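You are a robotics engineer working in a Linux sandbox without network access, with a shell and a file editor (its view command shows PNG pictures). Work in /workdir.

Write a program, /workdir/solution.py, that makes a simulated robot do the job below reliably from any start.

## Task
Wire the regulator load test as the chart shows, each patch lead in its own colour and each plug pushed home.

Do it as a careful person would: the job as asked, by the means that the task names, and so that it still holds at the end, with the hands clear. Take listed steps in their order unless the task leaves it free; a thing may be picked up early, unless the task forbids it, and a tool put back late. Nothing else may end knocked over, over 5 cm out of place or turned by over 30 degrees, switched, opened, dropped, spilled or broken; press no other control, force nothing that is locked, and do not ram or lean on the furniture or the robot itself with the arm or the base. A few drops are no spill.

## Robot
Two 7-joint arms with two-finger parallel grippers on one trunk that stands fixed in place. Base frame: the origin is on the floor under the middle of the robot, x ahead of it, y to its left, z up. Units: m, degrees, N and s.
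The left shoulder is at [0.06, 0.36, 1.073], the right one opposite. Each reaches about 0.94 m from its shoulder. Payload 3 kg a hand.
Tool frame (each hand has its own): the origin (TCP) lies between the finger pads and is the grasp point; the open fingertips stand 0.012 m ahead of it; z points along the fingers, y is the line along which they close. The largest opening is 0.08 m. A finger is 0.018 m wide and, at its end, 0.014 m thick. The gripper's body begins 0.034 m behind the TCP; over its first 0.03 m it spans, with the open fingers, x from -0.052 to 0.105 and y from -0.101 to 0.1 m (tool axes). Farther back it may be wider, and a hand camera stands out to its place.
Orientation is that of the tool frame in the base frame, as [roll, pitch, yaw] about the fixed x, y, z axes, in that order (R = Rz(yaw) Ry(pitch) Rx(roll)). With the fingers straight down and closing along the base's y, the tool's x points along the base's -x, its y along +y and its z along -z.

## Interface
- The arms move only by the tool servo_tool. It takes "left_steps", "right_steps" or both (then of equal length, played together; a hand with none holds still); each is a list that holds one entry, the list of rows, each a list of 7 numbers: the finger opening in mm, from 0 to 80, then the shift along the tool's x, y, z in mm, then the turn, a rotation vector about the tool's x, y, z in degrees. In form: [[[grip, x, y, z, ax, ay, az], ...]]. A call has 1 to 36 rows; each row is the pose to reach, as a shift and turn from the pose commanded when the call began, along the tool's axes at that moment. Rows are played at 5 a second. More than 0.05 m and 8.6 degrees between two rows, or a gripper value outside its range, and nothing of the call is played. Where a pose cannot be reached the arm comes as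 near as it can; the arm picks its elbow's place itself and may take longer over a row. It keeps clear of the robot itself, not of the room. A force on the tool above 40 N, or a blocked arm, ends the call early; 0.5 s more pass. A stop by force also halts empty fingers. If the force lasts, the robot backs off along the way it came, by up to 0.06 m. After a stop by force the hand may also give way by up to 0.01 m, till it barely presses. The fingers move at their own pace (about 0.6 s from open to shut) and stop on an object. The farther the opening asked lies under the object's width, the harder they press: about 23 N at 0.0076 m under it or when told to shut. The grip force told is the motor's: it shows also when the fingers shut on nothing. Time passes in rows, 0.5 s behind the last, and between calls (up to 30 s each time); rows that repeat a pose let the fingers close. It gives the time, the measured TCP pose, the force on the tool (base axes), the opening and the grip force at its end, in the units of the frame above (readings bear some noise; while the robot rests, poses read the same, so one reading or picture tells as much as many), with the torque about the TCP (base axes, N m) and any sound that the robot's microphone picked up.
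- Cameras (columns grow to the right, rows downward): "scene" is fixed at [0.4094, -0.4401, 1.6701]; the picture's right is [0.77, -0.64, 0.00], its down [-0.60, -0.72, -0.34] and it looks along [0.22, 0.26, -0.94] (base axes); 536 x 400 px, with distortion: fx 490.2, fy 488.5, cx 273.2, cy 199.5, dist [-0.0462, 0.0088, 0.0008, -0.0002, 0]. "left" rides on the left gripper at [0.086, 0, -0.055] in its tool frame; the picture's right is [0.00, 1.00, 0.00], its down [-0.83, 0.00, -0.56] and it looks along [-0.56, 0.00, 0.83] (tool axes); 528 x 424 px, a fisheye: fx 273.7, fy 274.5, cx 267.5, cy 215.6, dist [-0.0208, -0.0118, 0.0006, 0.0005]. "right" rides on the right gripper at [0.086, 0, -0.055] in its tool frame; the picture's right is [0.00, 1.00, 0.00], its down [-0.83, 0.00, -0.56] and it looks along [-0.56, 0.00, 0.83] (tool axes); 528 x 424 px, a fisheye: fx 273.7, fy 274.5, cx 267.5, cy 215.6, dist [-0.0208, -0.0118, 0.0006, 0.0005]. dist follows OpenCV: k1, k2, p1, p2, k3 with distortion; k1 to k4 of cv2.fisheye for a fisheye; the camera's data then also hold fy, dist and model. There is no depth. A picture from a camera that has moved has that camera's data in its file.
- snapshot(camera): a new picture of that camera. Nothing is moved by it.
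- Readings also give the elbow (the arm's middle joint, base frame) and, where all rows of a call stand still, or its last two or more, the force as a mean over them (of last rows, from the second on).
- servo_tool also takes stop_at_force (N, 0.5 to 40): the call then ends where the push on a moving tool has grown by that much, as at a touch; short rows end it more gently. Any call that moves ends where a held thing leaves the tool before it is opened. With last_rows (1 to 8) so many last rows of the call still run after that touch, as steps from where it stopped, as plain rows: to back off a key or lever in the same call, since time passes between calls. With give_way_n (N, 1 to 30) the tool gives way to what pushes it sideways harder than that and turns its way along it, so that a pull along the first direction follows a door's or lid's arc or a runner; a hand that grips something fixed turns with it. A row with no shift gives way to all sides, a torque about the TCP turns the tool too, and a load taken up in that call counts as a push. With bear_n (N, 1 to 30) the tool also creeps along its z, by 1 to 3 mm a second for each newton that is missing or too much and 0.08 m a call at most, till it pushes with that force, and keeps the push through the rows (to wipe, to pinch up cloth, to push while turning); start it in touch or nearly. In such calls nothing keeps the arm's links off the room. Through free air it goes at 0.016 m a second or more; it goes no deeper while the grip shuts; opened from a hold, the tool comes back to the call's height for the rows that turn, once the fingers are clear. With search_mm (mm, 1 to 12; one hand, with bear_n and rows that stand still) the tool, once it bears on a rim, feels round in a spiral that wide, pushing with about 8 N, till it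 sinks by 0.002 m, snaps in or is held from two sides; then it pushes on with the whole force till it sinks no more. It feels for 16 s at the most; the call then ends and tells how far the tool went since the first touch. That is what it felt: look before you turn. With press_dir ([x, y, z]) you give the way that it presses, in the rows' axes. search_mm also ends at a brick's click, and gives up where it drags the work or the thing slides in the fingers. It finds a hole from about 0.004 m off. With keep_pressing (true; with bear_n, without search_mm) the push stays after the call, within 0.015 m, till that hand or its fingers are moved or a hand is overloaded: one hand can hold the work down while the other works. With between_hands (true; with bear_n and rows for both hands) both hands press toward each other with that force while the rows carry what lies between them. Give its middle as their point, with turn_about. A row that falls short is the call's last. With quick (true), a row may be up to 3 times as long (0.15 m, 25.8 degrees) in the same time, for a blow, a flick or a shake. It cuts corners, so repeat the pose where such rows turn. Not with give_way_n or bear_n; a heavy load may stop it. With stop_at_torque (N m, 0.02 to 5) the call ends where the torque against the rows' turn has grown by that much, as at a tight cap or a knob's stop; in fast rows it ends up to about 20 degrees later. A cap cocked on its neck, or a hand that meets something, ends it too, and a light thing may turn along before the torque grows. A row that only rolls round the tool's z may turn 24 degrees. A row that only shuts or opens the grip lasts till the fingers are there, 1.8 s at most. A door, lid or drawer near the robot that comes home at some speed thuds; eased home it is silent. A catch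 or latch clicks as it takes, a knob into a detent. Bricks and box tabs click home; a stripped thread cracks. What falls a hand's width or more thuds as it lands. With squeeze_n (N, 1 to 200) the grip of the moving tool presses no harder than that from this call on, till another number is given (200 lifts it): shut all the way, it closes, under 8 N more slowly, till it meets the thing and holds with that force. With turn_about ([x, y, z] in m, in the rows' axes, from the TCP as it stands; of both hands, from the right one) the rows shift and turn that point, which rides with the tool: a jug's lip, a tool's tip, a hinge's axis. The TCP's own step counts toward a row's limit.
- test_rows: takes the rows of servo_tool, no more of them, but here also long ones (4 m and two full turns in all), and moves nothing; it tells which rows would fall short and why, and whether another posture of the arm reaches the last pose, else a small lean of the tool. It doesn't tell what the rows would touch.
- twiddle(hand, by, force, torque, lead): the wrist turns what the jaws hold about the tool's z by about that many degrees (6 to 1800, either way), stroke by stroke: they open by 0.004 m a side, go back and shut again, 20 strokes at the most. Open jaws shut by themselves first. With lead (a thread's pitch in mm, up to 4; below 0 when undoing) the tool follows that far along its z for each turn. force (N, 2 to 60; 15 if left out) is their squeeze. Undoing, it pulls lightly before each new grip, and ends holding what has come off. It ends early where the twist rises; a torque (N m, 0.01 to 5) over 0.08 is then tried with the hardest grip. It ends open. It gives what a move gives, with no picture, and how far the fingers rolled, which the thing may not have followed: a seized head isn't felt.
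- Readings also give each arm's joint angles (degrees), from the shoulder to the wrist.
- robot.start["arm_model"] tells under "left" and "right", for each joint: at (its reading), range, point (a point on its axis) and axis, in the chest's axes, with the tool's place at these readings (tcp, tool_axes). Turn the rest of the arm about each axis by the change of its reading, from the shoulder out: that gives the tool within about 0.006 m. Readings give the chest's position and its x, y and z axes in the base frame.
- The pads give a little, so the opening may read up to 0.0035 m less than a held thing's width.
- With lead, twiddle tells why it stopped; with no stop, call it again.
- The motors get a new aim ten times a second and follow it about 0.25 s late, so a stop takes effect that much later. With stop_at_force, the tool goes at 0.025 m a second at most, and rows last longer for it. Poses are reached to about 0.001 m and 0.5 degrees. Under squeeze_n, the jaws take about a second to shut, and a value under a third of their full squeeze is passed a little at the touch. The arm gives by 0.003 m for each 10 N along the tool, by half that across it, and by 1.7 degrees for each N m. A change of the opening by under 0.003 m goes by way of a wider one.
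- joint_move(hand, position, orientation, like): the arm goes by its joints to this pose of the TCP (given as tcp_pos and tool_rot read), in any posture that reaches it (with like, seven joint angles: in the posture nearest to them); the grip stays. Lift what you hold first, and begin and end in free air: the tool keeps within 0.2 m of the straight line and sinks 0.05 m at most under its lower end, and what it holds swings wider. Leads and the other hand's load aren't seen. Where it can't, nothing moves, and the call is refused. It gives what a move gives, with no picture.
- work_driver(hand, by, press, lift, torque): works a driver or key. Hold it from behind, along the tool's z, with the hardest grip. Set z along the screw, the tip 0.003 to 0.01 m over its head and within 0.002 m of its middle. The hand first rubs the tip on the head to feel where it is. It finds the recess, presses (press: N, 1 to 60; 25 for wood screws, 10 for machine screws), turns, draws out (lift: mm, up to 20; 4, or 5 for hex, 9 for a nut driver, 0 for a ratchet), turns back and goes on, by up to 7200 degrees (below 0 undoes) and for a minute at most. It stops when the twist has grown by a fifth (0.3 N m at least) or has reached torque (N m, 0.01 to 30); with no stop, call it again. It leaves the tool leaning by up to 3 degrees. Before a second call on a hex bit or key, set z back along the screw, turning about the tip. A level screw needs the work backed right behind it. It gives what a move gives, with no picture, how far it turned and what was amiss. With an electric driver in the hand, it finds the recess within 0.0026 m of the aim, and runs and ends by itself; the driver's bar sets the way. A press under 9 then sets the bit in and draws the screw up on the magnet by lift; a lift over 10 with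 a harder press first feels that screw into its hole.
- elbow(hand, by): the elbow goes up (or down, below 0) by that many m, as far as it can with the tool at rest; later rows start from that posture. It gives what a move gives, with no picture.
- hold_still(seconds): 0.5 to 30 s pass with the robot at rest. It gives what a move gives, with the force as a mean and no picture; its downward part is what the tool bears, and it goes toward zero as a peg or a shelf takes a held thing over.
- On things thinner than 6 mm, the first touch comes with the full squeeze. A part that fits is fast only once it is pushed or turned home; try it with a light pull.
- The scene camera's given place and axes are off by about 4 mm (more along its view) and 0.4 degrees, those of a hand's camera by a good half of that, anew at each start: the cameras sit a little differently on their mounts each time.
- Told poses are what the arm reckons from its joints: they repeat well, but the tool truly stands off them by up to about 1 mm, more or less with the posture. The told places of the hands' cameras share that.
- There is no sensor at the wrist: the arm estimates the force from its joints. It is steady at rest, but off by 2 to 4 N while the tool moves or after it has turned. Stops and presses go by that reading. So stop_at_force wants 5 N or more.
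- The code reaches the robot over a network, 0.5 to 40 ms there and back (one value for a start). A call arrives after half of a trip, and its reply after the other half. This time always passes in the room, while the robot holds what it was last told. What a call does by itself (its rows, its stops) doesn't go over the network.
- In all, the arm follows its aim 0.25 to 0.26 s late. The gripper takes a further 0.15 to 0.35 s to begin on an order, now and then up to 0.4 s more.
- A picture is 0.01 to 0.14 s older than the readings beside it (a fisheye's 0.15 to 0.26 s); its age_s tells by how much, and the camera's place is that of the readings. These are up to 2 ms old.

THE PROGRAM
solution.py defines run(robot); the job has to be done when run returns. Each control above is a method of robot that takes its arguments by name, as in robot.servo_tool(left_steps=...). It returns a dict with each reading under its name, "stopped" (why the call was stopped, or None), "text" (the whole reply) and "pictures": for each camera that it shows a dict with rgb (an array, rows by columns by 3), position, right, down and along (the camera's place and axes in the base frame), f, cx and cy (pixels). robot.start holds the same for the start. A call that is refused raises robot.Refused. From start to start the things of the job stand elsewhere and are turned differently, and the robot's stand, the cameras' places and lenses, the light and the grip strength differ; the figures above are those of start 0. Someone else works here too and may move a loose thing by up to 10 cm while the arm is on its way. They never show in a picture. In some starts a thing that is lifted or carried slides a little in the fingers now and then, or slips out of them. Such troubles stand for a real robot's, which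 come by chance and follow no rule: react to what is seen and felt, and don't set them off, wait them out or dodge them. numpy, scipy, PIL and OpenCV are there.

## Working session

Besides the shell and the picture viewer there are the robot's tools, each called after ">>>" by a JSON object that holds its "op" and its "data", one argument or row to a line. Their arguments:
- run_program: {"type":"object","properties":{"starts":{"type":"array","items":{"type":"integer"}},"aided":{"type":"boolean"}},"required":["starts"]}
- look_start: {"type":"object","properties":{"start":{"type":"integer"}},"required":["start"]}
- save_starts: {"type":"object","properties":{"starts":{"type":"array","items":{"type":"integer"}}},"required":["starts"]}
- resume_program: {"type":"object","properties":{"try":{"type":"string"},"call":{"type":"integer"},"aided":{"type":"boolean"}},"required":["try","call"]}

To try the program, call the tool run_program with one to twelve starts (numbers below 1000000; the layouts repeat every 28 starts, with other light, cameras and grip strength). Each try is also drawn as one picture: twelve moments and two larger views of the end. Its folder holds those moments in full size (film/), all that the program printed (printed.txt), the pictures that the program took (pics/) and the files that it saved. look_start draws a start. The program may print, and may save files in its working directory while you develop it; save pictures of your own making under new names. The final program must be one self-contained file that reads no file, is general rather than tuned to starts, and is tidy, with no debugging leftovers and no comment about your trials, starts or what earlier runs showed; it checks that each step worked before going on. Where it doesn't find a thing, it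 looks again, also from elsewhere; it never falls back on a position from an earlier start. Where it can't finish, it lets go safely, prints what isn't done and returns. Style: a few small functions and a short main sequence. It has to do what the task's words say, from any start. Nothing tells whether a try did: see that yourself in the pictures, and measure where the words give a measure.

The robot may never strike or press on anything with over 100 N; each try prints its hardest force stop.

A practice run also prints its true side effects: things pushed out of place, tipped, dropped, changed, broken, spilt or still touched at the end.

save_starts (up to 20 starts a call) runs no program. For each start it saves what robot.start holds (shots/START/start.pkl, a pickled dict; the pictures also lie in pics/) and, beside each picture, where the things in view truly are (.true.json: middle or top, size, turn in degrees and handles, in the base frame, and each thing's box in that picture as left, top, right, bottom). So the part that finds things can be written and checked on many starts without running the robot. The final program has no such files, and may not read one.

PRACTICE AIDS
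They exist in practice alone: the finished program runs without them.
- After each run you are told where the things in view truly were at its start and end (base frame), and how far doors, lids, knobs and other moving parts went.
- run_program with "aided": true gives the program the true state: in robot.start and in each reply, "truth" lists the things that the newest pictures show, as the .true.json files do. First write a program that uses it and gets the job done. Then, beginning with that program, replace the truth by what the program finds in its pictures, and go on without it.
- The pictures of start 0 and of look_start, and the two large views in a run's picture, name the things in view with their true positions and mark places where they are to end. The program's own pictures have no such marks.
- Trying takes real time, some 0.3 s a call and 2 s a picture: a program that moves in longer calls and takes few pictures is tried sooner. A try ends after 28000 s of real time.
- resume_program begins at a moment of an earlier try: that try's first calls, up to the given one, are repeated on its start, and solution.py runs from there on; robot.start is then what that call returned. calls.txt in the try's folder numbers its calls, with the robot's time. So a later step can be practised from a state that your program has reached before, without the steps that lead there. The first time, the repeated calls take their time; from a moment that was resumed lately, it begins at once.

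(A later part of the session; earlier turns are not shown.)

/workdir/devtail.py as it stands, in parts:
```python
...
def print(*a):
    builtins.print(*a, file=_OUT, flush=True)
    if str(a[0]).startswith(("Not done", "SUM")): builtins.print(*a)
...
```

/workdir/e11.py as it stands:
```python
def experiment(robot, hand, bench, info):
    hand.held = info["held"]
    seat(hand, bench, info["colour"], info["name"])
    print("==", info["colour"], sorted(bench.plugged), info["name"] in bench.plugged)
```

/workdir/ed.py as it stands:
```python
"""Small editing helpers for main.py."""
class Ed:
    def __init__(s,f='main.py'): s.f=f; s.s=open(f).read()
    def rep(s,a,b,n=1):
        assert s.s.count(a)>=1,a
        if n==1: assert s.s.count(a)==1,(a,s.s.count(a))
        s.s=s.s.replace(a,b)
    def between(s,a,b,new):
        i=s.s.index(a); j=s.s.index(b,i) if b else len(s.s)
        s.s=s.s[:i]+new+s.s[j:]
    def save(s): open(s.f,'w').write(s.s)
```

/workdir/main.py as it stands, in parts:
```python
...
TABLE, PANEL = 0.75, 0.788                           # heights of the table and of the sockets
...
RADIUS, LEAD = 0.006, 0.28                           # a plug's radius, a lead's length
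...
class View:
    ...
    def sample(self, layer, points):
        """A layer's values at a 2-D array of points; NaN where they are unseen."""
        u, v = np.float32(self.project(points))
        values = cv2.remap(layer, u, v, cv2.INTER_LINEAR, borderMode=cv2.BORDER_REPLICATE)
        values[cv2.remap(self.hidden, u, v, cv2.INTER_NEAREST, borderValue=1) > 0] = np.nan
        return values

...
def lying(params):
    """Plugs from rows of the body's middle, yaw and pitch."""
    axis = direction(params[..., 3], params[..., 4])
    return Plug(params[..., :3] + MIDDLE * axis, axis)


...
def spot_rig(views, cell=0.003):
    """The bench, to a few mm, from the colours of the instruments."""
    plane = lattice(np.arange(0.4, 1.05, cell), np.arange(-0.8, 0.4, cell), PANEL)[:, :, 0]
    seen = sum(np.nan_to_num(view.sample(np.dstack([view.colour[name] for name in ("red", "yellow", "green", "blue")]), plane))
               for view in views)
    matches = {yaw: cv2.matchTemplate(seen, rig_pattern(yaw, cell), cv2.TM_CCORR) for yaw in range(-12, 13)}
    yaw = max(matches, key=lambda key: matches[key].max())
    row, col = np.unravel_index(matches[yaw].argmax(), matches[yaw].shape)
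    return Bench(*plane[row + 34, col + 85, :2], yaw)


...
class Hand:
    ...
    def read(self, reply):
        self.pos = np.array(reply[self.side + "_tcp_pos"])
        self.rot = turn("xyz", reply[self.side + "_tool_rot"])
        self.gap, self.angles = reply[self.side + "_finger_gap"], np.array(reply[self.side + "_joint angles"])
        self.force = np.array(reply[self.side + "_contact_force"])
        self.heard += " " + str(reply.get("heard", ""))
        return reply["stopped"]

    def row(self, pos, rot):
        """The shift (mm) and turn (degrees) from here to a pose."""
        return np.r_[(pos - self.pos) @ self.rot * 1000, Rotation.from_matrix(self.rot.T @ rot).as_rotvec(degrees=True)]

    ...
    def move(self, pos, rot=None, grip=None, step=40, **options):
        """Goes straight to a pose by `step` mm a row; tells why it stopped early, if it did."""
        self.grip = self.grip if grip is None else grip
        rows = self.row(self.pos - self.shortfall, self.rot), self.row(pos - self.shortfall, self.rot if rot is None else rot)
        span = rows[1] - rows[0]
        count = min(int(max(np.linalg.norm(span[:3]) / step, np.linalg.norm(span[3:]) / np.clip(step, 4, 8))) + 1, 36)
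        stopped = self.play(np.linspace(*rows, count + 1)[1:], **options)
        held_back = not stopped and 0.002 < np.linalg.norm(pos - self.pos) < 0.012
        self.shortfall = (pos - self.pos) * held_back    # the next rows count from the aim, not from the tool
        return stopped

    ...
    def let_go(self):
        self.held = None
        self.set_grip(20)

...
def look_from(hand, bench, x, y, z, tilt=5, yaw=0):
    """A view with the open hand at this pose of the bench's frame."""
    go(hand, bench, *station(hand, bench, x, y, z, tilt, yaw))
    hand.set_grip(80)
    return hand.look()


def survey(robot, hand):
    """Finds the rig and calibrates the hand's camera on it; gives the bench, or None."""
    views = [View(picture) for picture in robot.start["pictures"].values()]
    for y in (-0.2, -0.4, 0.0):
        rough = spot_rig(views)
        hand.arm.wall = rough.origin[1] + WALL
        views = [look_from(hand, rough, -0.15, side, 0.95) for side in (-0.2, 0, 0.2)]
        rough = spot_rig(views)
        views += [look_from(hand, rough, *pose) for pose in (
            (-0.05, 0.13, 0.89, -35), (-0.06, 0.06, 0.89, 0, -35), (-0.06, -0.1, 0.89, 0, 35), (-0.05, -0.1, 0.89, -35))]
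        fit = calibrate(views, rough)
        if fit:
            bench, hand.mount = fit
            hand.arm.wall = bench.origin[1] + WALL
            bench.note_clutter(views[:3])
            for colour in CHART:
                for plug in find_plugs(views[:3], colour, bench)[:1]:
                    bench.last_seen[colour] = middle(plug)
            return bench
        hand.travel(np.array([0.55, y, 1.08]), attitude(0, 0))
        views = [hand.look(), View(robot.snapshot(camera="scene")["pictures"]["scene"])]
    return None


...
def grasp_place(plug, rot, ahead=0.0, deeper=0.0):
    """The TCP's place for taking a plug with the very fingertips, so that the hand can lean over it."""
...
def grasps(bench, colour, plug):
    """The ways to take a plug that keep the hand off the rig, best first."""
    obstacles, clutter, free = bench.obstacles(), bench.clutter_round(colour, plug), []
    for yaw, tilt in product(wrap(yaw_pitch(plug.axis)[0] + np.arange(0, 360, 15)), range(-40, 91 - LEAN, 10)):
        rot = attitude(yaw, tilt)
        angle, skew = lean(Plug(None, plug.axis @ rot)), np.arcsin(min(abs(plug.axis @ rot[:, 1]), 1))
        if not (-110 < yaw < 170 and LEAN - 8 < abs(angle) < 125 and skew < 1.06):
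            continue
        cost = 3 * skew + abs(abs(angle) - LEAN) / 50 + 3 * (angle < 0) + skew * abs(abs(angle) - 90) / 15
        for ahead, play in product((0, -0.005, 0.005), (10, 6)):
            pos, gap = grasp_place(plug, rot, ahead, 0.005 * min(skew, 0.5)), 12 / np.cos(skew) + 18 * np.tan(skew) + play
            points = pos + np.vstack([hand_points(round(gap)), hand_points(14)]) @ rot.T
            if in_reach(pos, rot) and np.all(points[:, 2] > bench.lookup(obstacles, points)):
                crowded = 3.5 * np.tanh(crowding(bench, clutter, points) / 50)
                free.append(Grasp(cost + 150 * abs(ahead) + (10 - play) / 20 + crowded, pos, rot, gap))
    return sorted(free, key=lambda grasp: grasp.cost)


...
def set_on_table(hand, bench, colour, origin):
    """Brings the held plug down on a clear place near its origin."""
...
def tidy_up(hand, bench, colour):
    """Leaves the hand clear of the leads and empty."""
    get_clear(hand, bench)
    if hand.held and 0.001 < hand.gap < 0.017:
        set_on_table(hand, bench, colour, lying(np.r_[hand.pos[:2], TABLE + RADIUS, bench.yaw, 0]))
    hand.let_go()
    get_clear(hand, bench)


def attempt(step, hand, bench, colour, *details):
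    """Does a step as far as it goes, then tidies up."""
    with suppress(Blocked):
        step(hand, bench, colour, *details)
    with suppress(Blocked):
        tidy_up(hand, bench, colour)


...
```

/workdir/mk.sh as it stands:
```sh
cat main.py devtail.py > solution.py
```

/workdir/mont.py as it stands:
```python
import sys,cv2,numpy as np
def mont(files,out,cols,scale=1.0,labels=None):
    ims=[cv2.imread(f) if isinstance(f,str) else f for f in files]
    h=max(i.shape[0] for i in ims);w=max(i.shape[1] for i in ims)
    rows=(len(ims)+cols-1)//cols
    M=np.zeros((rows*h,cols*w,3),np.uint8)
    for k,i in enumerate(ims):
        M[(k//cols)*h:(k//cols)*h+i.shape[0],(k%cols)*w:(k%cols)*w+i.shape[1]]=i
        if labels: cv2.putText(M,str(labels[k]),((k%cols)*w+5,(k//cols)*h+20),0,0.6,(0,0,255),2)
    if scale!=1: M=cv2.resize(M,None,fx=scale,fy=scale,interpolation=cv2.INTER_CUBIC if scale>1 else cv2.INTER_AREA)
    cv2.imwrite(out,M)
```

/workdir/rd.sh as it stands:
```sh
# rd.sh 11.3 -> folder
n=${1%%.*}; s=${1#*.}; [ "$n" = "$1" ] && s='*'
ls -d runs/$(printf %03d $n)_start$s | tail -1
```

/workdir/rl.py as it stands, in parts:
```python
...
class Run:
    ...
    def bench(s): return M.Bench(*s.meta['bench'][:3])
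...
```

```bash
cd /workdir && cat devtail.py; cat at.py; cat seg.sh; cat mm.py; head -5 runs/044_start183/calls.txt; wc -l runs/044_start183/calls.txt
```

```text
# ---- development logging
import builtins, pickle, time as _time, traceback
_LOG = []
_OUT = open("log.txt", "w")
def print(*a):
    builtins.print(*a, file=_OUT, flush=True)
    if str(a[0]).startswith(("Not done", "SUM")): builtins.print(*a)
class _Proxy:
    def __init__(s, robot):
        s.r = robot; s.start = robot.start; s.Refused = robot.Refused; s.n = 0; s.last = robot.start; s.truth = []
    def __getattr__(s, name):
        def call(**kw):
            if s.last["time_s"] > 2400 and name != "snapshot": raise TimeoutError
            try: r = getattr(s.r, name)(**kw); s.n += 1
            except s.Refused as e:
                print("  REFUSED", name, str(e)[:200]); raise
            if "right_tcp_pos" in r:
                s.last = r
                o = {k: v for k, v in kw.items() if "steps" not in k and k not in ("press_dir", "hand", "position", "orientation", "like")}
                print("    #%d t%.0f" % (s.n, r["time_s"]), name[:5], r["right_tcp_pos"], r["right_tool_rot"], "F", r["right_contact_force"], "gap", r["right_finger_gap"], "q", [round(x) for x in r["right_joint angles"]], o or "", r.get("heard", ""), (r["stopped"] or "")[:90 if "limit" not in (r["stopped"] or "") else 400], [l for l in r["text"].split("\n") if "short" in l] or "")
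            elif name == "snapshot":
                p = r["pictures"][kw["camera"]]
                s.truth = [t for t in r.get("truth", []) if "plug" in t["name"]]
                _LOG.append(dict(n=s.n, pic={k: v for k, v in p.items() if k != "rgb"}, truth=r.get("truth"), pos=s.last["right_tcp_pos"], rot=s.last["right_tool_rot"], gap=s.last["right_finger_gap"]))
                print("    #%d snap %d" % (s.n, len(_LOG) - 1))
            elif "short" in r["text"]:
                print("    #%d" % s.n, r["text"][:170])
            return r
        return call
def _near(colour, c):
    T = [t for t in _P.truth if t["name"].startswith(colour)]
    return min(T, key=lambda t: np.linalg.norm(np.array(t["centre"]) - c)) if T else None
def _report(tag, colour, plug):
    c = plug.tip - 0.027 * plug.axis; t = _near(colour, c)
    if t: print("  TRUE", tag, colour, "err", ((c - t["centre"]) * 1000).round(1), "pitch %.1f true %d" % (yaw_pitch(plug.axis)[1], 90 - t["tilt"]), "yaw %.1f true %.0f" % (yaw_pitch(plug.axis)[0], t["yaw"] + 90))
_fit_held, _look_closely, _run, _survey = fit_held, look_closely, run, survey
def fit_held(view, colour, hand):
    out = _fit_held(view, colour, hand)
    _LOG[-1].update(held=tuple(hand.held), colour=colour)
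    for tag, h in (("prior", hand.held), ("held", out[1])):
        _report(tag, colour, Plug(hand.pos + hand.rot @ h.tip, hand.rot @ h.axis))
    return out
class Blocked(Exception):
    def __init__(s): print("  BLOCKED", [f.name for f in traceback.extract_stack()[-5:-1]])
def look_closely(hand, bench, colour, plug, grasp):
    out = _look_closely(hand, bench, colour, plug, grasp)
    _LOG[-1].update(close=tuple(plug), colour=colour)
    _report("far", colour, plug)
    if out: _report("close", colour, out)
    return out
_META = {}
def survey(robot, hand):
    out = _survey(robot, hand)
    _META.update(mount=hand.mount, bench=(*out.origin[:2], out.yaw))
    return out
def run(robot):
    global _P
    _P = _Proxy(robot); t0 = _time.process_time()
    try: _run(_P)
    except Exception: print("SUM crash", traceback.format_exc())
    _P.snapshot(camera="right")
    print("SUM z", sorted(t["centre"][2] for t in _P.truth if t["centre"][2] != 0.799), len(_P.truth))
    _P.snapshot(camera="scene")
    print("SUM cpu %.0f calls %d pics %d" % (_time.process_time() - t0, _P.n, len(_LOG)), " ".join(l.split()[1][:3] + ("+" if "True" in l else "-") for l in open("log.txt") if l.startswith("==")))
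    pickle.dump((_META, _LOG), open("log.pkl", "wb"))
"""at.py RUN [all|a-b] : one line per (failed) attempt."""
import sys,re,os
def attempts(run):
    d=os.popen('sh rd.sh %s'%run).read().strip(); out=[]; cur=[]; snap=0; s0=0
    def nums(l): return re.findall(r'-?\d+\.?\d*(?:e-?\d+)?',l)
    for l in open(d+'/log.txt'):
        l=l.rstrip(); w=l.split()
        if not w: continue
        if l.startswith('    #'):
            if w[1]=='snap': snap=int(w[2])
            else:
                if 'pop' in w: cur.append('POP')
                if 'thud' in l: cur.append('THUD')
                if 'stopped' in l and not re.search('as much as was asked|search_mm',l): cur.append('STOP'+w[0]+':'+l.split('hand):')[-1][:28].strip().replace(' ','_'))
            continue
        if w[0]=='==':
            out.append((w[-1]=='True',f'[{s0}-{snap}] {w[1][:3]} '+' '.join(cur))); cur=[]; s0=snap+1
        elif 'ranked' in w:
            m=re.findall(r'\(\[(.*?)\], \[(.*?)\]\)',l)
            cur.append('R'+''.join('(%s;%s)'%(','.join(str(round(float(x)*1000)) for x in a.split(',')),','.join(str(round(float(x))) for x in b.split(','))) for a,b in m))
        elif w[0]=='grasp': cur.append('G%s/g%s/l%s/t%s'%(w[2][:-1],w[-5],w[-3],w[-1]))
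        elif w[0]=='close': cur.append('C'+w[2][1:])
        elif w[0]=='TRUE' and w[1] in('close','held'):
            n=nums(l); cur.append('e(%s;p%d/%s)'%(','.join(str(round(float(x))) for x in n[:3]),round(float(n[3])),n[4]))
        elif w[0]=='lay': cur.append('lay')
        elif w[0]=='held':
            n=nums(l); cur.append('H%s(%s)/%s(%s)'%(n[0][1:4],n[1],n[5][1:4],n[8]))
        elif w[0]=='pecks': cur.append('pk'+','.join(nums(l)))
        elif w[0] in('searched','straighten'): cur.append(w[0][:3]+w[1])
        elif w[0]=='pushed': n=nums(l); cur.append('push%s:%s:%s%s'%(n[0],n[1],round(float(n[4])),'S'*('snap' in l)))
        elif w[0]=='BLOCKED': cur.append('BLOCKED:'+'>'.join(re.findall(r"'(\w+)'",l)[-3:]))
        elif w[0]=='seating': cur.append('%s:%s/%s/%s'%(w[1][:3],w[2][1:],w[3][:3],w[4]))
        elif w[0] not in('cand','TRUE','calib','SUM'): cur.append(re.sub(r'np.float64|\s+','',l)[:40])
    out.append((False,f'[{s0}-{snap}] end '+' '.join(cur)))
    return out
if __name__=='__main__':
  for run in sys.argv[1].split(','):
    print('---',run); prev=None
    for k,(ok,t) in enumerate(attempts(run)):
        a=sys.argv[2] if len(sys.argv)>2 else ''
        if '-' in a:
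            x,y=map(int,a.split('-')); show=x<=k<=y
        else: show=a=='all' or not ok or re.search('POP|THUD|STOP|CAUGHT|BLOCKED',t)
        if show: print(k,'+' if ok else '-',t[:int(os.environ.get('W',330))])
# seg.sh RUN snapA snapB
d=$(sh rd.sh $1)
awk -v a=$2 -v b=$3 '/ snap [0-9]/{s=$3} s>=a && s<b {print}' $d/log.txt | sed 's/np.float64//g; s/\(\.[0-9][0-9][0-9][0-9]\)[0-9]*/\1/g; s/,//g; s/  */ /g' | cut -c1-${4:-210}
"""mm.py RUN:k,RUN:k,... cols scale"""
import sys
from rl import *
R={}; ims=[]; lab=[]
for a in sys.argv[1].split(','):
    if ':' in a: run,k=a.split(':')
    else: k=a
    r=R.setdefault(run,Run(run)); im=r.img(int(k)); ims.append(im if 'scene' in r.files[int(k)] else im[::-1,::-1].copy()); lab.append(run+':'+k)
mont(ims,'v/a.png',int(sys.argv[2]) if len(sys.argv)>2 else 3,float(sys.argv[3]) if len(sys.argv)>3 else 0.8,lab)
1 3.5 s servo_tool
2 5.4 s joint_move
3 6.6 s joint_move
4 7.7 s hold_still
5 7.8 s snapshot
688 runs/044_start183/calls.txt
```

```bash
cd /workdir && cat runs/046_start183/log.txt; sh seg.sh 42.183 114 116 200 | tail -22; grep -c . runs/044_start183/log.txt; grep -n "snap 8$" runs/044_start183/log.txt; grep "SUM" runs/044_start183/log.txt; W=600 python3 at.py 44.183 all
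```

```text
SUM 42.183:115
== yellow ['IN -', 'LOAD +', 'LOAD -', 'METER A', 'OUT +', 'OUT -', 'SUPPLY +', 'SUPPLY -'] False
    #1 snap 0
SUM z [0.756, 0.756, 0.756, 0.756, 0.802] 10
    #2 snap 1
SUM cpu 0 calls 2 pics 2 yel-
 searched 5.1
 straighten -5.3
 #869 t1324 servo [0.7615 -0.0095 0.8179] [179.3 41.5 179.7] F [-1.3 -0.3 0.9] gap 0.0119 q [52 58 -31 91 -9 1 52] {'squeeze_n': 5} 
 #870 t1326 servo [0.7575 -0.0099 0.8222] [179.2 41.6 179.6] F [2.0 0.4 2.3] gap 0.0119 q [53 58 -32 93 -9 1 52] 
 #871 t1328 servo [0.7566 -0.01 0.8217] [179.2 41.6 179.6] F [0.0 -0.1 0.3] gap 0.0113 q [53 57 -32 93 -9 1 52] {'squeeze_n': 200} 
 #872 t1328 servo [0.7564 -0.0097 0.8198] [179.1 41.7 179.5] F [0.1 0.3 1.6] gap 0.0113 q [53 58 -32 93 -9 0 52] 
 #873 t1329 servo [0.7565 -0.0099 0.8185] [179.1 41.7 179.5] F [0.1 0.0 3.9] gap 0.0113 q [53 58 -32 93 -9 0 52] 
 #874 t1330 servo [0.7563 -0.0098 0.8157] [179.1 41.7 179.5] F [-0.6 -1.0 4.4] gap 0.0113 q [53 58 -32 92 -9 0 52] 
 #875 t1330 servo [0.7562 -0.0096 0.814] [179.2 41.8 179.5] F [-0.8 -2.1 6.9] gap 0.0113 q [53 59 -32 92 -9 0 52] 
 #876 t1331 servo [0.7565 -0.0097 0.813] [179.1 41.8 179.5] F [-1.8 -1.0 9.2] gap 0.0113 q [53 59 -32 92 -9 0 52] 
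 #877 t1332 servo [0.7561 -0.0097 0.8125] [179.1 42.1 179.4] F [1.4 -2.0 10.7] gap 0.0113 q [54 59 -32 92 -9 0 53] 
 #878 t1333 servo [0.756 -0.0096 0.8103] [178.9 42.2 179.4] F [0.5 -1.7 13.3] gap 0.0113 q [54 59 -32 92 -9 -1 53] 
 #879 t1333 servo [0.7559 -0.0096 0.8102] [178.9 42.2 179.3] F [-0.7 -2.7 16.9] gap 0.0113 q [54 59 -32 92 -8 -1 53] 
 #880 t1334 servo [0.7559 -0.0096 0.8099] [178.9 42.3 179.3] F [-0.9 -3.1 19.1] gap 0.0113 q [54 60 -32 92 -8 -1 53] 
 #881 t1335 servo [0.7562 -0.0097 0.8099] [178.9 42.3 179.3] F [-1.4 -3.1 20.8] gap 0.0113 q [54 60 -32 92 -8 -1 53] 
 #882 t1336 servo [0.7561 -0.0092 0.8089] [178.9 42.3 179.3] F [-1.9 -3.4 21.0] gap 0.0113 q [54 60 -32 92 -8 -1 53] snap 
 #883 t1336 servo [0.7559 -0.0093 0.809] [178.7 42.5 179.3] F [1.0 -2.7 20.8] gap 0.0113 q [54 60 -33 92 -8 -1 53] 
 pushed 12 14.5 [ 0. -1.3 20.6] ['snap']
 #884 t1337 servo [0.7564 -0.0093 0.8105] [179.2 41.4 179.7] F [-3.1 1.3 -4.2] gap 0.0113 q [53 59 -31 92 -9 0 52] 
 #885 t1339 servo [0.7564 -0.0093 0.8106] [179.2 41.3 179.7] F [-0.5 -0.1 -0.4] gap 0.0203 q [53 59 -31 92 -9 0 52] 
 #886 t1342 servo [0.7253 -0.0102 0.8525] [179.2 41.3 179.7] F [0.6 0.9 1.6] gap 0.0203 q [58 51 -35 102 -9 0 52] {'stop_at_force': 10} 
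 #887 t1343 hold_ [0.7253 -0.0101 0.8523] [179.2 41.3 179.7] F [0.7 0.7 1.3] gap 0.0203 q [58 51 -35 102 -9 0 52] {'seconds': 0.6} 
305
106:    #65 snap 8
SUM 42.183:62
SUM z [0.756, 0.756, 0.756, 0.756, 0.757, 0.802, 0.802] 10
SUM cpu 12 calls 228 pics 20 yel- yel+
--- 44.183
0 - [0-3] yel R(-147,258,756;-11,0)(-139,282,757;1,-3) G4.1/g22/l70/t20 C.79 e(0,0,0;p0/0) G3.4/g22/l70/t20
1 + [4-17] yel R(-147,258,757;-11,0)(-139,287,757;-1,-4) G2.1/g18/l84/t10 C.77 e(0,0,0;p0/0) G1.5/g18/l80/t10 lay H.57(7.0)/.5(5.4) e(2,0,0;p90/84) pk-0.2,0.2,-0.1,5.3 str-5.6 push10:14.8:20S yel:.64/-/2.0 POP H.61(-0.5)/.60(-4.0) e(-1,1,1;p90/89) pk5.7 push9:14.7:20S yel:.71/-/2.2 POP H.62(-0.1)/.62(1.2) e(-1,1,0;p90/89) pk5.3 push8:15.4:17S yel:.71/-/2.2 POP H.63(0.0)/.63(2.7) e(-1,1,0;p90/89) pk6.0 push7:14.5:19S yel:.7/-/2.0 POP H.62(-1.0)/.62(-1.2) e(-2,1,0;p90/89) pk4.9 sea11.2 push5:13.9:19S push7:14.4:21S yel:.68/-/2.6
2 - [18-19] end 
```

>>> {"op": "resume_program", "data": {
  "try": "044_start183",
  "call": 525,
  "aided": true
}}

```text
start 183: the program ran to its end; ended at 917 s after 114 calls; force stops 0; side effects: none; picture: runs/047_start183/film.png
truly, at the start (base frame, m): yellow patch lead middle [0.702, 0.048, 0.756]; yellow patch plug middle [0.623, 0.1, 0.756], turned -80.0 degrees; yellow patch plug middle [0.63, 0.057, 0.756], turned -80.0 degrees; green patch lead middle [0.69, -0.086, 0.753]; green patch plug middle [0.606, -0.054, 0.756], turned -95.0 degrees; green patch plug middle [0.602, -0.098, 0.756], turned -95.0 degrees; black patch lead middle [0.696, -0.191, 0.753]; black patch plug middle [0.614, -0.187, 0.756], turned -86.0 degrees; black patch plug middle [0.617, -0.231, 0.756], turned -86.0 degrees; red patch lead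 middle [0.7, -0.291, 0.761]; red patch plug middle [0.659, -0.264, 0.756], turned -96.0 degrees; red patch plug middle [0.654, -0.307, 0.756], turned -96.0 degrees; blue patch lead middle [0.678, -0.372, 0.753]; blue patch plug middle [0.587, -0.405, 0.756], turned -57.0 degrees; blue patch plug middle [0.611, -0.442, 0.756], turned -57.0 degrees; logic analyser middle [0.64, 0.23, 0.758], turned 7.0 degrees
truly, at the end (base frame, m): yellow patch lead middle [0.737, -0.091, 0.809]; yellow patch plug middle [0.764, -0.01, 0.799], turned -87.0 degrees; yellow patch plug middle [0.638, -0.144, 0.756], turned -37.0 degrees; green patch lead middle [0.69, -0.09, 0.753]; green patch plug middle [0.603, -0.054, 0.756], turned -99.0 degrees; green patch plug middle [0.604, -0.1, 0.756], turned -97.0 degrees; black patch lead middle [0.795, -0.143, 0.842]; black patch plug middle [0.764, -0.112, 0.799], turned -44.0 degrees; black patch plug middle [0.764, -0.211, 0.799], turned -88.0 degrees; red patch lead middle [0.769, 0.006, 0.829]; red patch plug middle [0.764, 0.03, 0.799], turned 91.0 degrees; red patch plug middle [0.764, -0.072, 0.802], turned -94.0 degrees; blue patch lead middle [0.678, -0.372, 0.753]; blue patch plug middle [0.587, -0.405, 0.756], turned -57.0 degrees; blue patch plug middle [0.611, -0.442, 0.756], turned -57.0 degrees; fuse pack middle [0.76, 0.225, 0.758], turned -4.0 degrees
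truly, parts that move: brown kit box right front ear turns from 90 (shut) to 0 (open) degrees: -0 at the start, -0 to -0 on the way, -0 at the end; brown kit box right side turns from 90 (shut) to 0 (open) degrees: 0 at the start, 0 to 0 on the way, 0 at the end; brown kit box inner wall turns from 90 (shut) to 0 (open) degrees: 0 at the start, 0 to 0 on the way, 0 at the end; brown kit box wall top turns from 90 (shut) to 0 (open) degrees: -0 at the start, -0 to -0 on the way, -0 at the end; brown kit box left front ear turns from 90 (shut) to 0 (open) degrees: -0 at the start, -0 to -0 on the way, -0 at the end; brown kit box front wall turns from 90 (shut) to 0 (open) degrees: -0 at the start, -0 to -0 on the way, -0 at the end; brown kit box right back ear turns from 90 (shut) to 0 (open) degrees: 0 at the start, 0 to 0 on the way, 0 at the end
SUM 44.183:8
SUM z [0.756, 0.756, 0.756, 0.756, 0.756, 0.802] 10
SUM cpu 2 calls 114 pics 8 yel+
```

```bash
cd /workdir && W=900 python3 at.py 47.183 all; W=700 python3 at.py 42.183 0-6; for r in 26.152:8 26.141:7 26.108:11; do W=700 python3 at.py ${r%:*} ${r#*:}-${r#*:}; done
```

```text
--- 47.183
0 + [0-5] yel H.56(6.8)/.5(0.6) e(2,1,0;p90/85) pk-0.1,-0.3,-0.3,5.3 str-4.7 push10:14.5:21S yel:.66/-/2.2 POP H.59(-0.8)/.59(3.3) e(-1,1,0;p86/89) pk0.4,-0.4,5.2 push10:13.1:22 push8:14.8:19S yel:.7/-/2.2 POP H.61(-0.7)/.61(0.2) e(-1,0,0;p90/89) pk6.1 push10:15.5:21S yel:.64/-/0.6
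1 - [6-7] end 
--- 42.183
0 + [0-21] bla R(-147,-7,756;4,0)(-144,-51,756;3,-2) G0.0/g22/l42/t50 C.74 e(-1,1,0;p0/0) G-0.7/g22/l40/t50 H.63(-1.2)/.56(-1.7) e(0,1,1;p90/86) pk-0.8,5.4 str-3.1 push8:15.0:19S bla:.78/-/0.0
1 - [22-23] bla R(-40,179,772;-156,47) rake
2 + [24-31] bla R R(-89,51,760;-29,17) G0.2/g22/l53/t20 C.63 e(0,0,0;p18/16) G-0.4/g22/l52/t20 lay H.70(-0.1)/.63(-0.0) e(0,2,0;p90/90) pk6.0 push9:15.7:19S bla:.8/-/-0.2
3 + [32-37] red R(-100,-86,756;-10,-3)(-106,-127,756;-8,-2) G0.4/g22/l62/t30 C.78 e(0,0,0;p0/0) G-0.3/g22/l60/t30 lay H.59(0.8)/.53(0.8) e(1,1,1;p90/85) pk-0.7,0.8 sea9.4 str-3.3 push7:15.5:18S red:.72/-/0.0
4 - [38-48] red R R R(7,140,803;82,79) G0.6/g24/l40/t-30 C.68 e(-1,1,0;p79/79) G0.6/g25/l33/t-30 lay BLOCKED:set_on_table>go>go_straight BLOCKED:get_clear>go>go_straight CAUGHT[-0.14,0.11,0.92,-10.0] BLOCKED:get_clear>go>go_straight CAUGHT[-0.08,0.11,0.83,10.0] BLOCKED:get_clear>go>go_straight CAUGHT[-0.14,0.11,0.92,-10.0] BLOCKED:get_clear>go>go_straight CAUGHT[-0.14,0.11,0.92,-10.0] BLOCKED:get_clear>go>go_straight CAUGHT[-0.14,0.11,0.92,-10.0]
5 - [49-52] red R R(-58,170,763;-152,22) rake
6 + [53-58] red R(-108,157,759;-91,11) G0.5/g22/l69/t10 C.73 e(-1,-1,0;p8/8) G-0.0/g22/l72/t10 lay H.48(-1.0)/.52(-14.2) e(2,1,-1;p88/72) pk1.4,1.5,1.6,2.0,1.8,2.2,2.0,2.1,5.1 str-14.2 push9:17.4:18S red:.7/-/0.0
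--- 26.152
8 + [55-66] blu R(-79,-223,756;28,0)(-100,-185,756;27,-2) G0.4/g22/l62/t30 C.77 e(3,0,0;p0/0) G-0.1/g22/l70/t20 lay H.6(2.6)/.54(2.8) e(2,1,1;p90/84) pk0.6,6.3 push10:14.8:18S blu:.57/-/2.0 POP H.57(2.3)/.56(6.7) e(2,0,0;p90/90) pk6.7 push7:15.8:17S blu:.57/-/3.6 POP H.58(2.0)/.57(2.5) e(3,0,0;p90/90) pk6.5 push11:16.9:22S blu:.67/-/3.6 POP H.55(0.3)/.55(4.4) e(3,0,1;p86/89) pk0.8,-0.7 sea8.8 push7:15.0:18S blu:.57/-/1.0
--- 26.141
7 + [49-58] gre R(-150,-98,759;-5,14) G0.0/g22/l36/t40 C.77 e(2,2,0;p15/16) G-0.6/g22/l45/t30 lay H.44(-0.5)/.36(18.8) e(0,2,0;p88/87) pk7.0 push12:15.0:23S gre:.64/-/2.0 POP H.45(6.2)/.46(4.3) e(2,2,0;p85/89) pk-0.1,-1.0 sea9.2 push7:15.8:19S gre:.67/-/2.2 POP H.44(4.5)/.45(4.7) e(2,2,0;p86/89) pk-0.3,-0.2,5.5 push8:15.8:18S gre:.68/-/1.6
--- 26.108
11 + [86-97] gre R(-170,121,757;-6,-2)(-175,81,756;-4,-2) G0.0/g22/l42/t50 C.77 e(2,0,0;p0/0) G-0.5/g22/l50/t40 lay H.46(1.9)/.40(0.6) e(0,1,1;p89/87) pk1.1,-0.6 sea11.3 str3.1 push12:15.7:20S gre:.64/-/3.6 POP H.48(11.2)/.48(3.7) e(4,0,0;p90/89) pk-12.8,-12.1,-12.6,-11.6 sea0.6 H.55(-0.2)/.54(4.5) e(4,1,0;p90/89) pk-7.6,-7.3,-7.7,-8.2 sea10.3 str-4.4 push10:16.0:20S gre:.6/-/3.2 POP H.50(7.2)/.49(3.6) e(3,1,0;p90/89) pk-5.2,-5.4,-5.9,-5.1,-5.3,-5.7,-5.5,-5.6,-6.2 sea-0.1 H.54(-0.1)/.53(2.6) e(4,1,0;p90/89) pk0.0,-0.2,-0.1,1.1 sea10.5 str-3.2 push5:15.8:16S gre:.61/-/1.0
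```

```bash
cd /workdir && python3 - <<'E'
from rl import Run
for run,a,b in (("26.152",55,66),("26.141",49,58),("26.108",86,97)):
    r=Run(run); print(run,[k for k in range(a,b+1) if 'held' in r.log[k]])
E
```

```text
26.152 [59, 61, 63, 65]
26.141 [53, 55, 57]
26.108 [90, 92, 93, 95, 96]
```

```bash
cd /workdir && python3 mkx.py e11.py 26.152:59,26.141:53,26.108:90
```

```text
026_start152 call 575
026_start141 call 473
026_start108 call 731
```

>>> {"op": "resume_program", "data": {
  "try": "026_start152",
  "call": 575,
  "aided": true
}}

```text
start 152: the program ran to its end; ended at 913 s after 33 calls; force stops 0; side effects: none; picture: runs/048_start152/film.png
truly, at the start (base frame, m): yellow patch lead middle [0.608, -0.115, 0.754]; yellow patch plug middle [0.537, -0.041, 0.756], turned -126.0 degrees; yellow patch plug middle [0.529, -0.072, 0.756], turned -135.0 degrees; green patch lead middle [0.586, -0.135, 0.755]; green patch plug middle [0.497, -0.115, 0.757], turned 72.0 degrees; green patch plug middle [0.496, -0.163, 0.756], turned 114.0 degrees; black patch lead middle [0.583, -0.253, 0.753]; black patch plug middle [0.486, -0.254, 0.756], turned -76.0 degrees; black patch plug middle [0.496, -0.297, 0.756], turned -76.0 degrees; red patch lead middle [0.6, -0.368, 0.753]; red patch plug middle [0.508, -0.336, 0.756], turned -96.0 degrees; red patch plug middle [0.504, -0.38, 0.756], turned -96.0 degrees; blue patch lead middle [0.664, -0.442, 0.755]; blue patch plug middle [0.613, -0.466, 0.756], turned -62.0 degrees; blue patch plug middle [0.633, -0.505, 0.756], turned -62.0 degrees; logic analyser middle [0.59, 0.13, 0.758], turned 7.0 degrees
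truly, at the end (base frame, m): yellow patch lead middle [0.704, -0.205, 0.819]; yellow patch plug middle [0.714, -0.11, 0.799], turned 135.0 degrees; yellow patch plug middle [0.714, -0.271, 0.799], turned -90.0 degrees; green patch lead middle [0.719, -0.385, 0.821]; green patch plug middle [0.714, -0.391, 0.799], turned 1.0 degrees; green patch plug middle [0.714, -0.45, 0.799], turned 90.0 degrees; black patch lead middle [0.764, -0.265, 0.84]; black patch plug middle [0.714, -0.212, 0.799], turned -179.0 degrees; black patch plug middle [0.714, -0.311, 0.799], turned -90.0 degrees; red patch lead middle [0.723, -0.146, 0.82]; red patch plug middle [0.714, -0.07, 0.799], turned 135.0 degrees; red patch plug middle [0.714, -0.172, 0.799], turned -90.0 degrees; blue patch lead middle [0.716, -0.351, 0.812]; blue patch plug middle [0.714, -0.351, 0.799], turned -90.0 degrees; blue patch plug middle [0.671, -0.393, 0.759], turned 140.0 degrees; wiring chart middle [0.956, -0.383, 0.883], turned -104.0 degrees
truly, parts that move: brown kit box left front ear turns from 90 (shut) to 0 (open) degrees: -0 at the start, -0 to -0 on the way, -0 at the end
SUM 26.152:59
SUM z [0.759] 10
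SUM cpu 1 calls 33 pics 4 blu+
```

>>> {"op": "resume_program", "data": {
  "try": "026_start141",
  "call": 473,
  "aided": true
}}

```text
start 141: the program ran to its end; ended at 743 s after 25 calls; force stops 0; side effects: none; picture: runs/049_start141/film.png
truly, at the start (base frame, m): yellow patch lead middle [0.562, 0.053, 0.753]; yellow patch plug middle [0.472, 0.091, 0.756], turned -100.0 degrees; yellow patch plug middle [0.465, 0.048, 0.756], turned -100.0 degrees; green patch lead middle [0.603, -0.082, 0.753]; green patch plug middle [0.535, -0.041, 0.756], turned -104.0 degrees; green patch plug middle [0.524, -0.084, 0.756], turned -104.0 degrees; black patch lead middle [0.604, -0.253, 0.755]; black patch plug middle [0.544, -0.267, 0.756], turned -101.0 degrees; black patch plug middle [0.535, -0.31, 0.756], turned -101.0 degrees; red patch lead middle [0.546, -0.316, 0.753]; red patch plug middle [0.474, -0.251, 0.756], turned -119.0 degrees; red patch plug middle [0.452, -0.29, 0.756], turned -119.0 degrees; blue patch lead middle [0.592, -0.413, 0.767]; blue patch plug middle [0.522, -0.37, 0.756], turned -113.0 degrees; blue patch plug middle [0.505, -0.411, 0.756], turned -113.0 degrees; logic analyser middle [0.54, 0.23, 0.758], turned 7.0 degrees
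truly, at the end (base frame, m): yellow patch lead middle [0.661, -0.118, 0.837]; yellow patch plug middle [0.664, -0.01, 0.799], turned 90.0 degrees; yellow patch plug middle [0.664, -0.171, 0.799], turned -90.0 degrees; green patch lead middle [0.674, -0.288, 0.823]; green patch plug middle [0.664, -0.291, 0.799], turned -90.0 degrees; green patch plug middle [0.664, -0.35, 0.799], turned 58.0 degrees; black patch lead middle [0.664, -0.14, 0.823]; black patch plug middle [0.664, -0.112, 0.799], turned -90.0 degrees; black patch plug middle [0.664, -0.211, 0.799], turned -44.0 degrees; red patch lead middle [0.664, -0.058, 0.833]; red patch plug middle [0.664, 0.03, 0.799], turned 47.0 degrees; red patch plug middle [0.664, -0.072, 0.799], turned -90.0 degrees; blue patch lead middle [0.592, -0.413, 0.767]; blue patch plug middle [0.523, -0.369, 0.756], turned -113.0 degrees; blue patch plug middle [0.505, -0.411, 0.756], turned -113.0 degrees; brown kit box inner wall middle [0.437, 0.43, 0.751], turned to 0.0 degrees (shut 90.0, open 0.0)
truly, parts that move: brown kit box inner wall turns from 90 (shut) to 0 (open) degrees: 0 at the start, 0 to 0 on the way, 0 at the end
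SUM 26.141:53
SUM z [0.756, 0.756] 10
SUM cpu 0 calls 25 pics 4 gre+
```

>>> {"op": "resume_program", "data": {
  "try": "026_start108",
  "call": 731,
  "aided": true
}}

```text
start 108: the program ran to its end; ended at 1235 s after 68 calls; force stops 0; side effects: none; picture: runs/050_start108/film.png
truly, at the start (base frame, m): yellow patch lead middle [0.56, 0.052, 0.753]; yellow patch plug middle [0.479, 0.106, 0.756], turned -111.0 degrees; yellow patch plug middle [0.464, 0.065, 0.756], turned -111.0 degrees; green patch lead middle [0.581, -0.089, 0.753]; green patch plug middle [0.491, -0.058, 0.756], turned -96.0 degrees; green patch plug middle [0.487, -0.102, 0.756], turned -96.0 degrees; black patch lead middle [0.602, -0.221, 0.77]; black patch plug middle [0.565, -0.18, 0.756], turned -118.0 degrees; black patch plug middle [0.544, -0.219, 0.756], turned -120.0 degrees; red patch lead middle [0.551, -0.239, 0.753]; red patch plug middle [0.473, -0.18, 0.756], turned -89.0 degrees; red patch plug middle [0.473, -0.224, 0.756], turned -89.0 degrees; blue patch lead middle [0.579, -0.401, 0.753]; blue patch plug middle [0.49, -0.403, 0.756], turned -89.0 degrees; blue patch plug middle [0.491, -0.447, 0.756], turned -89.0 degrees; fuse pack middle [0.66, 0.225, 0.758], turned -4.0 degrees
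truly, at the end (base frame, m): yellow patch lead middle [0.664, -0.118, 0.833]; yellow patch plug middle [0.664, -0.01, 0.799], turned 135.0 degrees; yellow patch plug middle [0.664, -0.171, 0.799], turned -92.0 degrees; green patch lead middle [0.639, -0.249, 0.793]; green patch plug middle [0.664, -0.291, 0.799], turned -44.0 degrees; green patch plug middle [0.593, -0.342, 0.756], turned 152.0 degrees; black patch lead middle [0.67, -0.172, 0.812]; black patch plug middle [0.664, -0.211, 0.802], turned -66.0 degrees; black patch plug middle [0.664, -0.112, 0.799], turned -45.0 degrees; red patch lead middle [0.706, -0.036, 0.841]; red patch plug middle [0.664, 0.03, 0.799], turned -135.0 degrees; red patch plug middle [0.664, -0.072, 0.799], turned -91.0 degrees; blue patch lead middle [0.579, -0.402, 0.753]; blue patch plug middle [0.49, -0.403, 0.756], turned -93.0 degrees; blue patch plug middle [0.491, -0.447, 0.756], turned -89.0 degrees; wiring chart middle [0.923, -0.248, 0.883], turned -108.0 degrees
truly, parts that move: brown kit box inner wall turns from 90 (shut) to 0 (open) degrees: 0 at the start, 0 to 0 on the way, 0 at the end
SUM 26.108:90
SUM z [0.756, 0.756, 0.802] 9
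SUM cpu 1 calls 68 pics 6 gre+
```

```bash
cd /workdir; W=900 python3 at.py 48.152,49.141,50.108 all; W=300 python3 at.py 26.108 all | tail -12
```

```text
--- 48.152
0 + [0-1] blu H.59(2.4)/.53(2.7) e(2,1,1;p90/84) pk0.8,7.2 push7:14.0:18S push5:12.9:18S blu:.61/-/0.4
1 - [2-3] end 
--- 49.141
0 + [0-1] gre H.43(-0.1)/.36(18.6) e(0,2,0;p88/87) pk7.8 push13:15.3:21S gre:.63/-/1.4
1 - [2-3] end 
--- 50.108
0 + [0-3] gre H.46(2.2)/.38(12.2) e(0,1,1;p88/87) pk0.9,-0.5 sea11.1 push15:15.8:21S POP gre:.52/-/11.8 H.42(-1.7)/.48(4.8) e(1,0,0;p85/82) pk0.6,7.0 push8:15.1:20S gre:.63/-/1.2
1 - [4-5] end 
4 - [39-52] bla R R R(-41,-29,762;-92,21) R R R R R POP H.55(-0.5)/.56(5.9) e(2,0,0;p84/90) pk-0.3,-0.5,6.0 push11:14.4:21S bla:.72/-/0.8
5 - [53-54] bla POP H.61(-1.0)/.61(0.5) e(2,0,0;p89/90) pk6.7 push7:15.5:19S bla:.65/-/0.4
6 + [55-60] bla R(-99,-12,760;-34,14) G0.1/g22/l46/t30 C.71 e(2,0,-1;p15/15) G-0.4/g22/l55/t20 lay H.59(-0.7)/.54(2.2) e(0,0,1;p90/89) pk0.3,-0.4,6.3 push7:15.7:17S bla:.75/-/-0.4
7 + [61-66] red R(-188,-44,756;0,-2)(-188,-1,756;-2,-1) G0.0/g22/l42/t50 C.77 e(2,0,0;p0/0) G-0.7/g22/l40/t50 H.53(1.3)/.47(2.6) e(0,0,0;p90/89) pk0.9,-0.3 sea10.6 push5:15.8:17S red:.65/-/-0.2
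8 + [67-72] red R(-108,154,757;12,-4) G0.4/g22/l64/t30 C.77 e(2,0,0;p0/0) G-0.3/g22/l60/t30 lay H.44(3.7)/.37(20.1) e(0,0,1;p90/86) pk0.7,0.2,-0.5 sea9.4 push11:15.3:23S red:.67/-/-0.4
9 + [73-79] yel R(-182,285,756;-22,0)(-197,244,756;-21,0) G0.0/g22/l40/t50 C.77 e(1,0,0;p0/0) G-0.7/g22/l40/t50 H.53(1.3)/.49(2.8) e(-1,0,0;p90/89) pk-2.7,-0.7 sea10.1 push7:13.8:23 push7:13.0:22 H.56(0.8)/.56(1.7) e(1,0,1;p90/89) pk1.4,0.2 push8:15.5:19S yel:.7/-/0.2
10 + [80-85] yel R(-103,51,757;-50,1) G0.7/g22/l79/t10 C.75 e(2,-1,0;p0/0) G0.2/g22/l80/t10 lay H.47(3.7)/.42(3.3) e(-2,0,1;p90/90) pk-0.6,-0.5,1.4 sea10.3 push6:15.2:17S yel:.56/-/-0.4
11 + [86-97] gre R(-170,121,757;-6,-2)(-175,81,756;-4,-2) G0.0/g22/l42/t50 C.77 e(2,0,0;p0/0) G-0.5/g22/l50/t40 lay H.46(1.9)/.40(0.6) e(0,1,1;p89/87) pk1.1,-0.6 sea11.3 str3.1 push12:15.7:20S gre:.64/-/3.6 POP H.48(11.2)/.48(3.7) e(4,0,0;p90/89) pk-12.8,-12.1,-12.6,-11.6 sea0.6 H.55(-0.2)/.54(4.5) e(4,1
12 + [98-103] gre R(-66,-162,756;62,0) G0.8/g18/l70/t20 C.76 e(1,3,0;p0/0) G0.1/g22/l80/t10 lay H.50(4.1)/.44(0.4) e(0,1,1;p88/84) pk5.6 push11:13.6:20S push6:14.1:22S gre:.65/-/1.2
13 + [104-109] blu R(-171,-223,756;-4,-1)(-170,-267,756;1,0) G0.3/g22/l41/t50 C.78 e(2,0,0;p0/0) G-0.2/g22/l40/t50 H.52(1.6)/.47(3.2) e(-1,1,1;p90/89) pk0.4,-0.6 sea9.3 push6:15.3:19S blu:.59/-/0.8
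14 + [110-115] blu R(-175,-223,756;39,1) G0.2/g22/l39/t50 C.78 e(1,1,0;p0/0) G-0.4/g22/l40/t50 H.55(0.4)/.49(2.3) e(1,1,1;p90/84) pk-0.2,6.8 push8:14.2:17S push7:13.6:23S blu:.69/-/-0.4
15 - [116-125] end bla:.76/-/-0.6 bla:.7/-/2.8 bla:.62/-/3.4 POP H.58(-0.6)/.60(9.5) e(0,0,0;p80/90) pk0.1,0.2,0.5,0.1,5.8 str4.2 push7:15.7:18S bla:.69/-/0.2 red:.62/-/-0.6 red:.69/-/-0.6 yel:.56/-/-0.8 yel:.67/-/0.0 gre:.54/-/1.2 gre:.51/-/1.6 blu:.7/-/0.2 blu:.65/-/0.0
```

```bash
cd /workdir && cp main.py main_v9.py && python3 - <<'E'
from ed import Ed
e=Ed()
e.rep('''    seen = sum(np.nan_to_num(view.sample(np.dstack([view.colour[name] for name in ("red", "yellow", "green", "blue")]), plane))
               for view in views)
''','''    hues = "red", "yellow", "green", "blue"
    seen = sum(np.nan_to_num(view.sample(np.dstack([view.colour[hue] for hue in hues]), plane)) for view in views)
''')
e.rep('''        self.grip = self.grip if grip is None else grip
        rows = self.row(self.pos - self.shortfall, self.rot), self.row(pos - self.shortfall, self.rot if rot is None else rot)
''','''        self.grip = self.grip if grip is None else grip
        rot = self.rot if rot is None else rot
        rows = self.row(self.pos - self.shortfall, self.rot), self.row(pos - self.shortfall, rot)
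''')
e.rep('''        views += [look_from(hand, rough, *pose) for pose in (
            (-0.05, 0.13, 0.89, -35), (-0.06, 0.06, 0.89, 0, -35), (-0.06, -0.1, 0.89, 0, 35), (-0.05, -0.1, 0.89, -35))]
''','''        views += [look_from(hand, rough, x, side, 0.89, tilt, yaw) for x, side, tilt, yaw in (
            (-0.05, 0.13, -35, 0), (-0.06, 0.06, 0, -35), (-0.06, -0.1, 0, 35), (-0.05, -0.1, -35, 0))]
''')
e.rep('''            pos, gap = grasp_place(plug, rot, ahead, 0.005 * min(skew, 0.5)), 12 / np.cos(skew) + 18 * np.tan(skew) + play
''','''            pos = grasp_place(plug, rot, ahead, 0.005 * min(skew, 0.5))
            gap = 12 / np.cos(skew) + 18 * np.tan(skew) + play
''')
e.rep('''        set_on_table(hand, bench, colour, lying(np.r_[hand.pos[:2], TABLE + RADIUS, bench.yaw, 0]))
    hand.let_go()
''','''        with suppress(Blocked):
            set_on_table(hand, bench, colour, lying(np.r_[hand.pos[:2], TABLE + RADIUS, bench.yaw, 0]))
    hand.let_go()
''')
e.save()
E
cat > fin.sh <<'E'
grep -v "# DEV" main.py > final.py && cp final.py solution.py
E
sh fin.sh; python3 - <<'E'
import ast,re
src=open('/workdir/final.py').read(); t=ast.parse(src)
loads={n.id for n in ast.walk(t) if isinstance(n,ast.Name) and isinstance(n.ctx,ast.Load)}|{n.attr for n in ast.walk(t) if isinstance(n,ast.Attribute) and isinstance(n.ctx,ast.Load)}
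for n in ast.walk(t):
    if isinstance(n,(ast.FunctionDef,ast.ClassDef)) and n.name not in loads: print('unused def',n.name)
    if isinstance(n,(ast.Import,ast.ImportFrom)):
        for a in n.names:
            if (a.asname or a.name) not in loads: print('unused import',a.name)
    if isinstance(n,ast.Attribute) and isinstance(n.ctx,ast.Store) and n.attr not in loads: print('unused attr',n.attr)
    if isinstance(n,ast.FunctionDef):
        L={m.id for m in ast.walk(n) if isinstance(m,ast.Name) and isinstance(m.ctx,ast.Load)}
        S={m.id for m in ast.walk(n) if isinstance(m,ast.Name) and isinstance(m.ctx,ast.Store)}|{a.arg for a in n.args.args}
        if S-L-{'_','self'}: print(n.name,S-L-{'_','self'})
for n in t.body:
    if isinstance(n,ast.Assign):
        for m in ast.walk(n):
            if isinstance(m,ast.Name) and isinstance(m.ctx,ast.Store) and m.id not in loads: print('unused const',m.id)
print(len(src.split('\n')), max(map(len,src.split('\n'))))
print([l for l in src.split('\n') if 'print' in l or 'open(' in l])
E
sh mk.sh
```

```text
unused def run
unused def __init__
unused def __init__
unused def __init__
unused def __init__
1272 120
['        print("Not done: the test rig wasn\'t found.")', '        print(f"Not done: the {colour} lead isn\'t home in {name}.")']
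```

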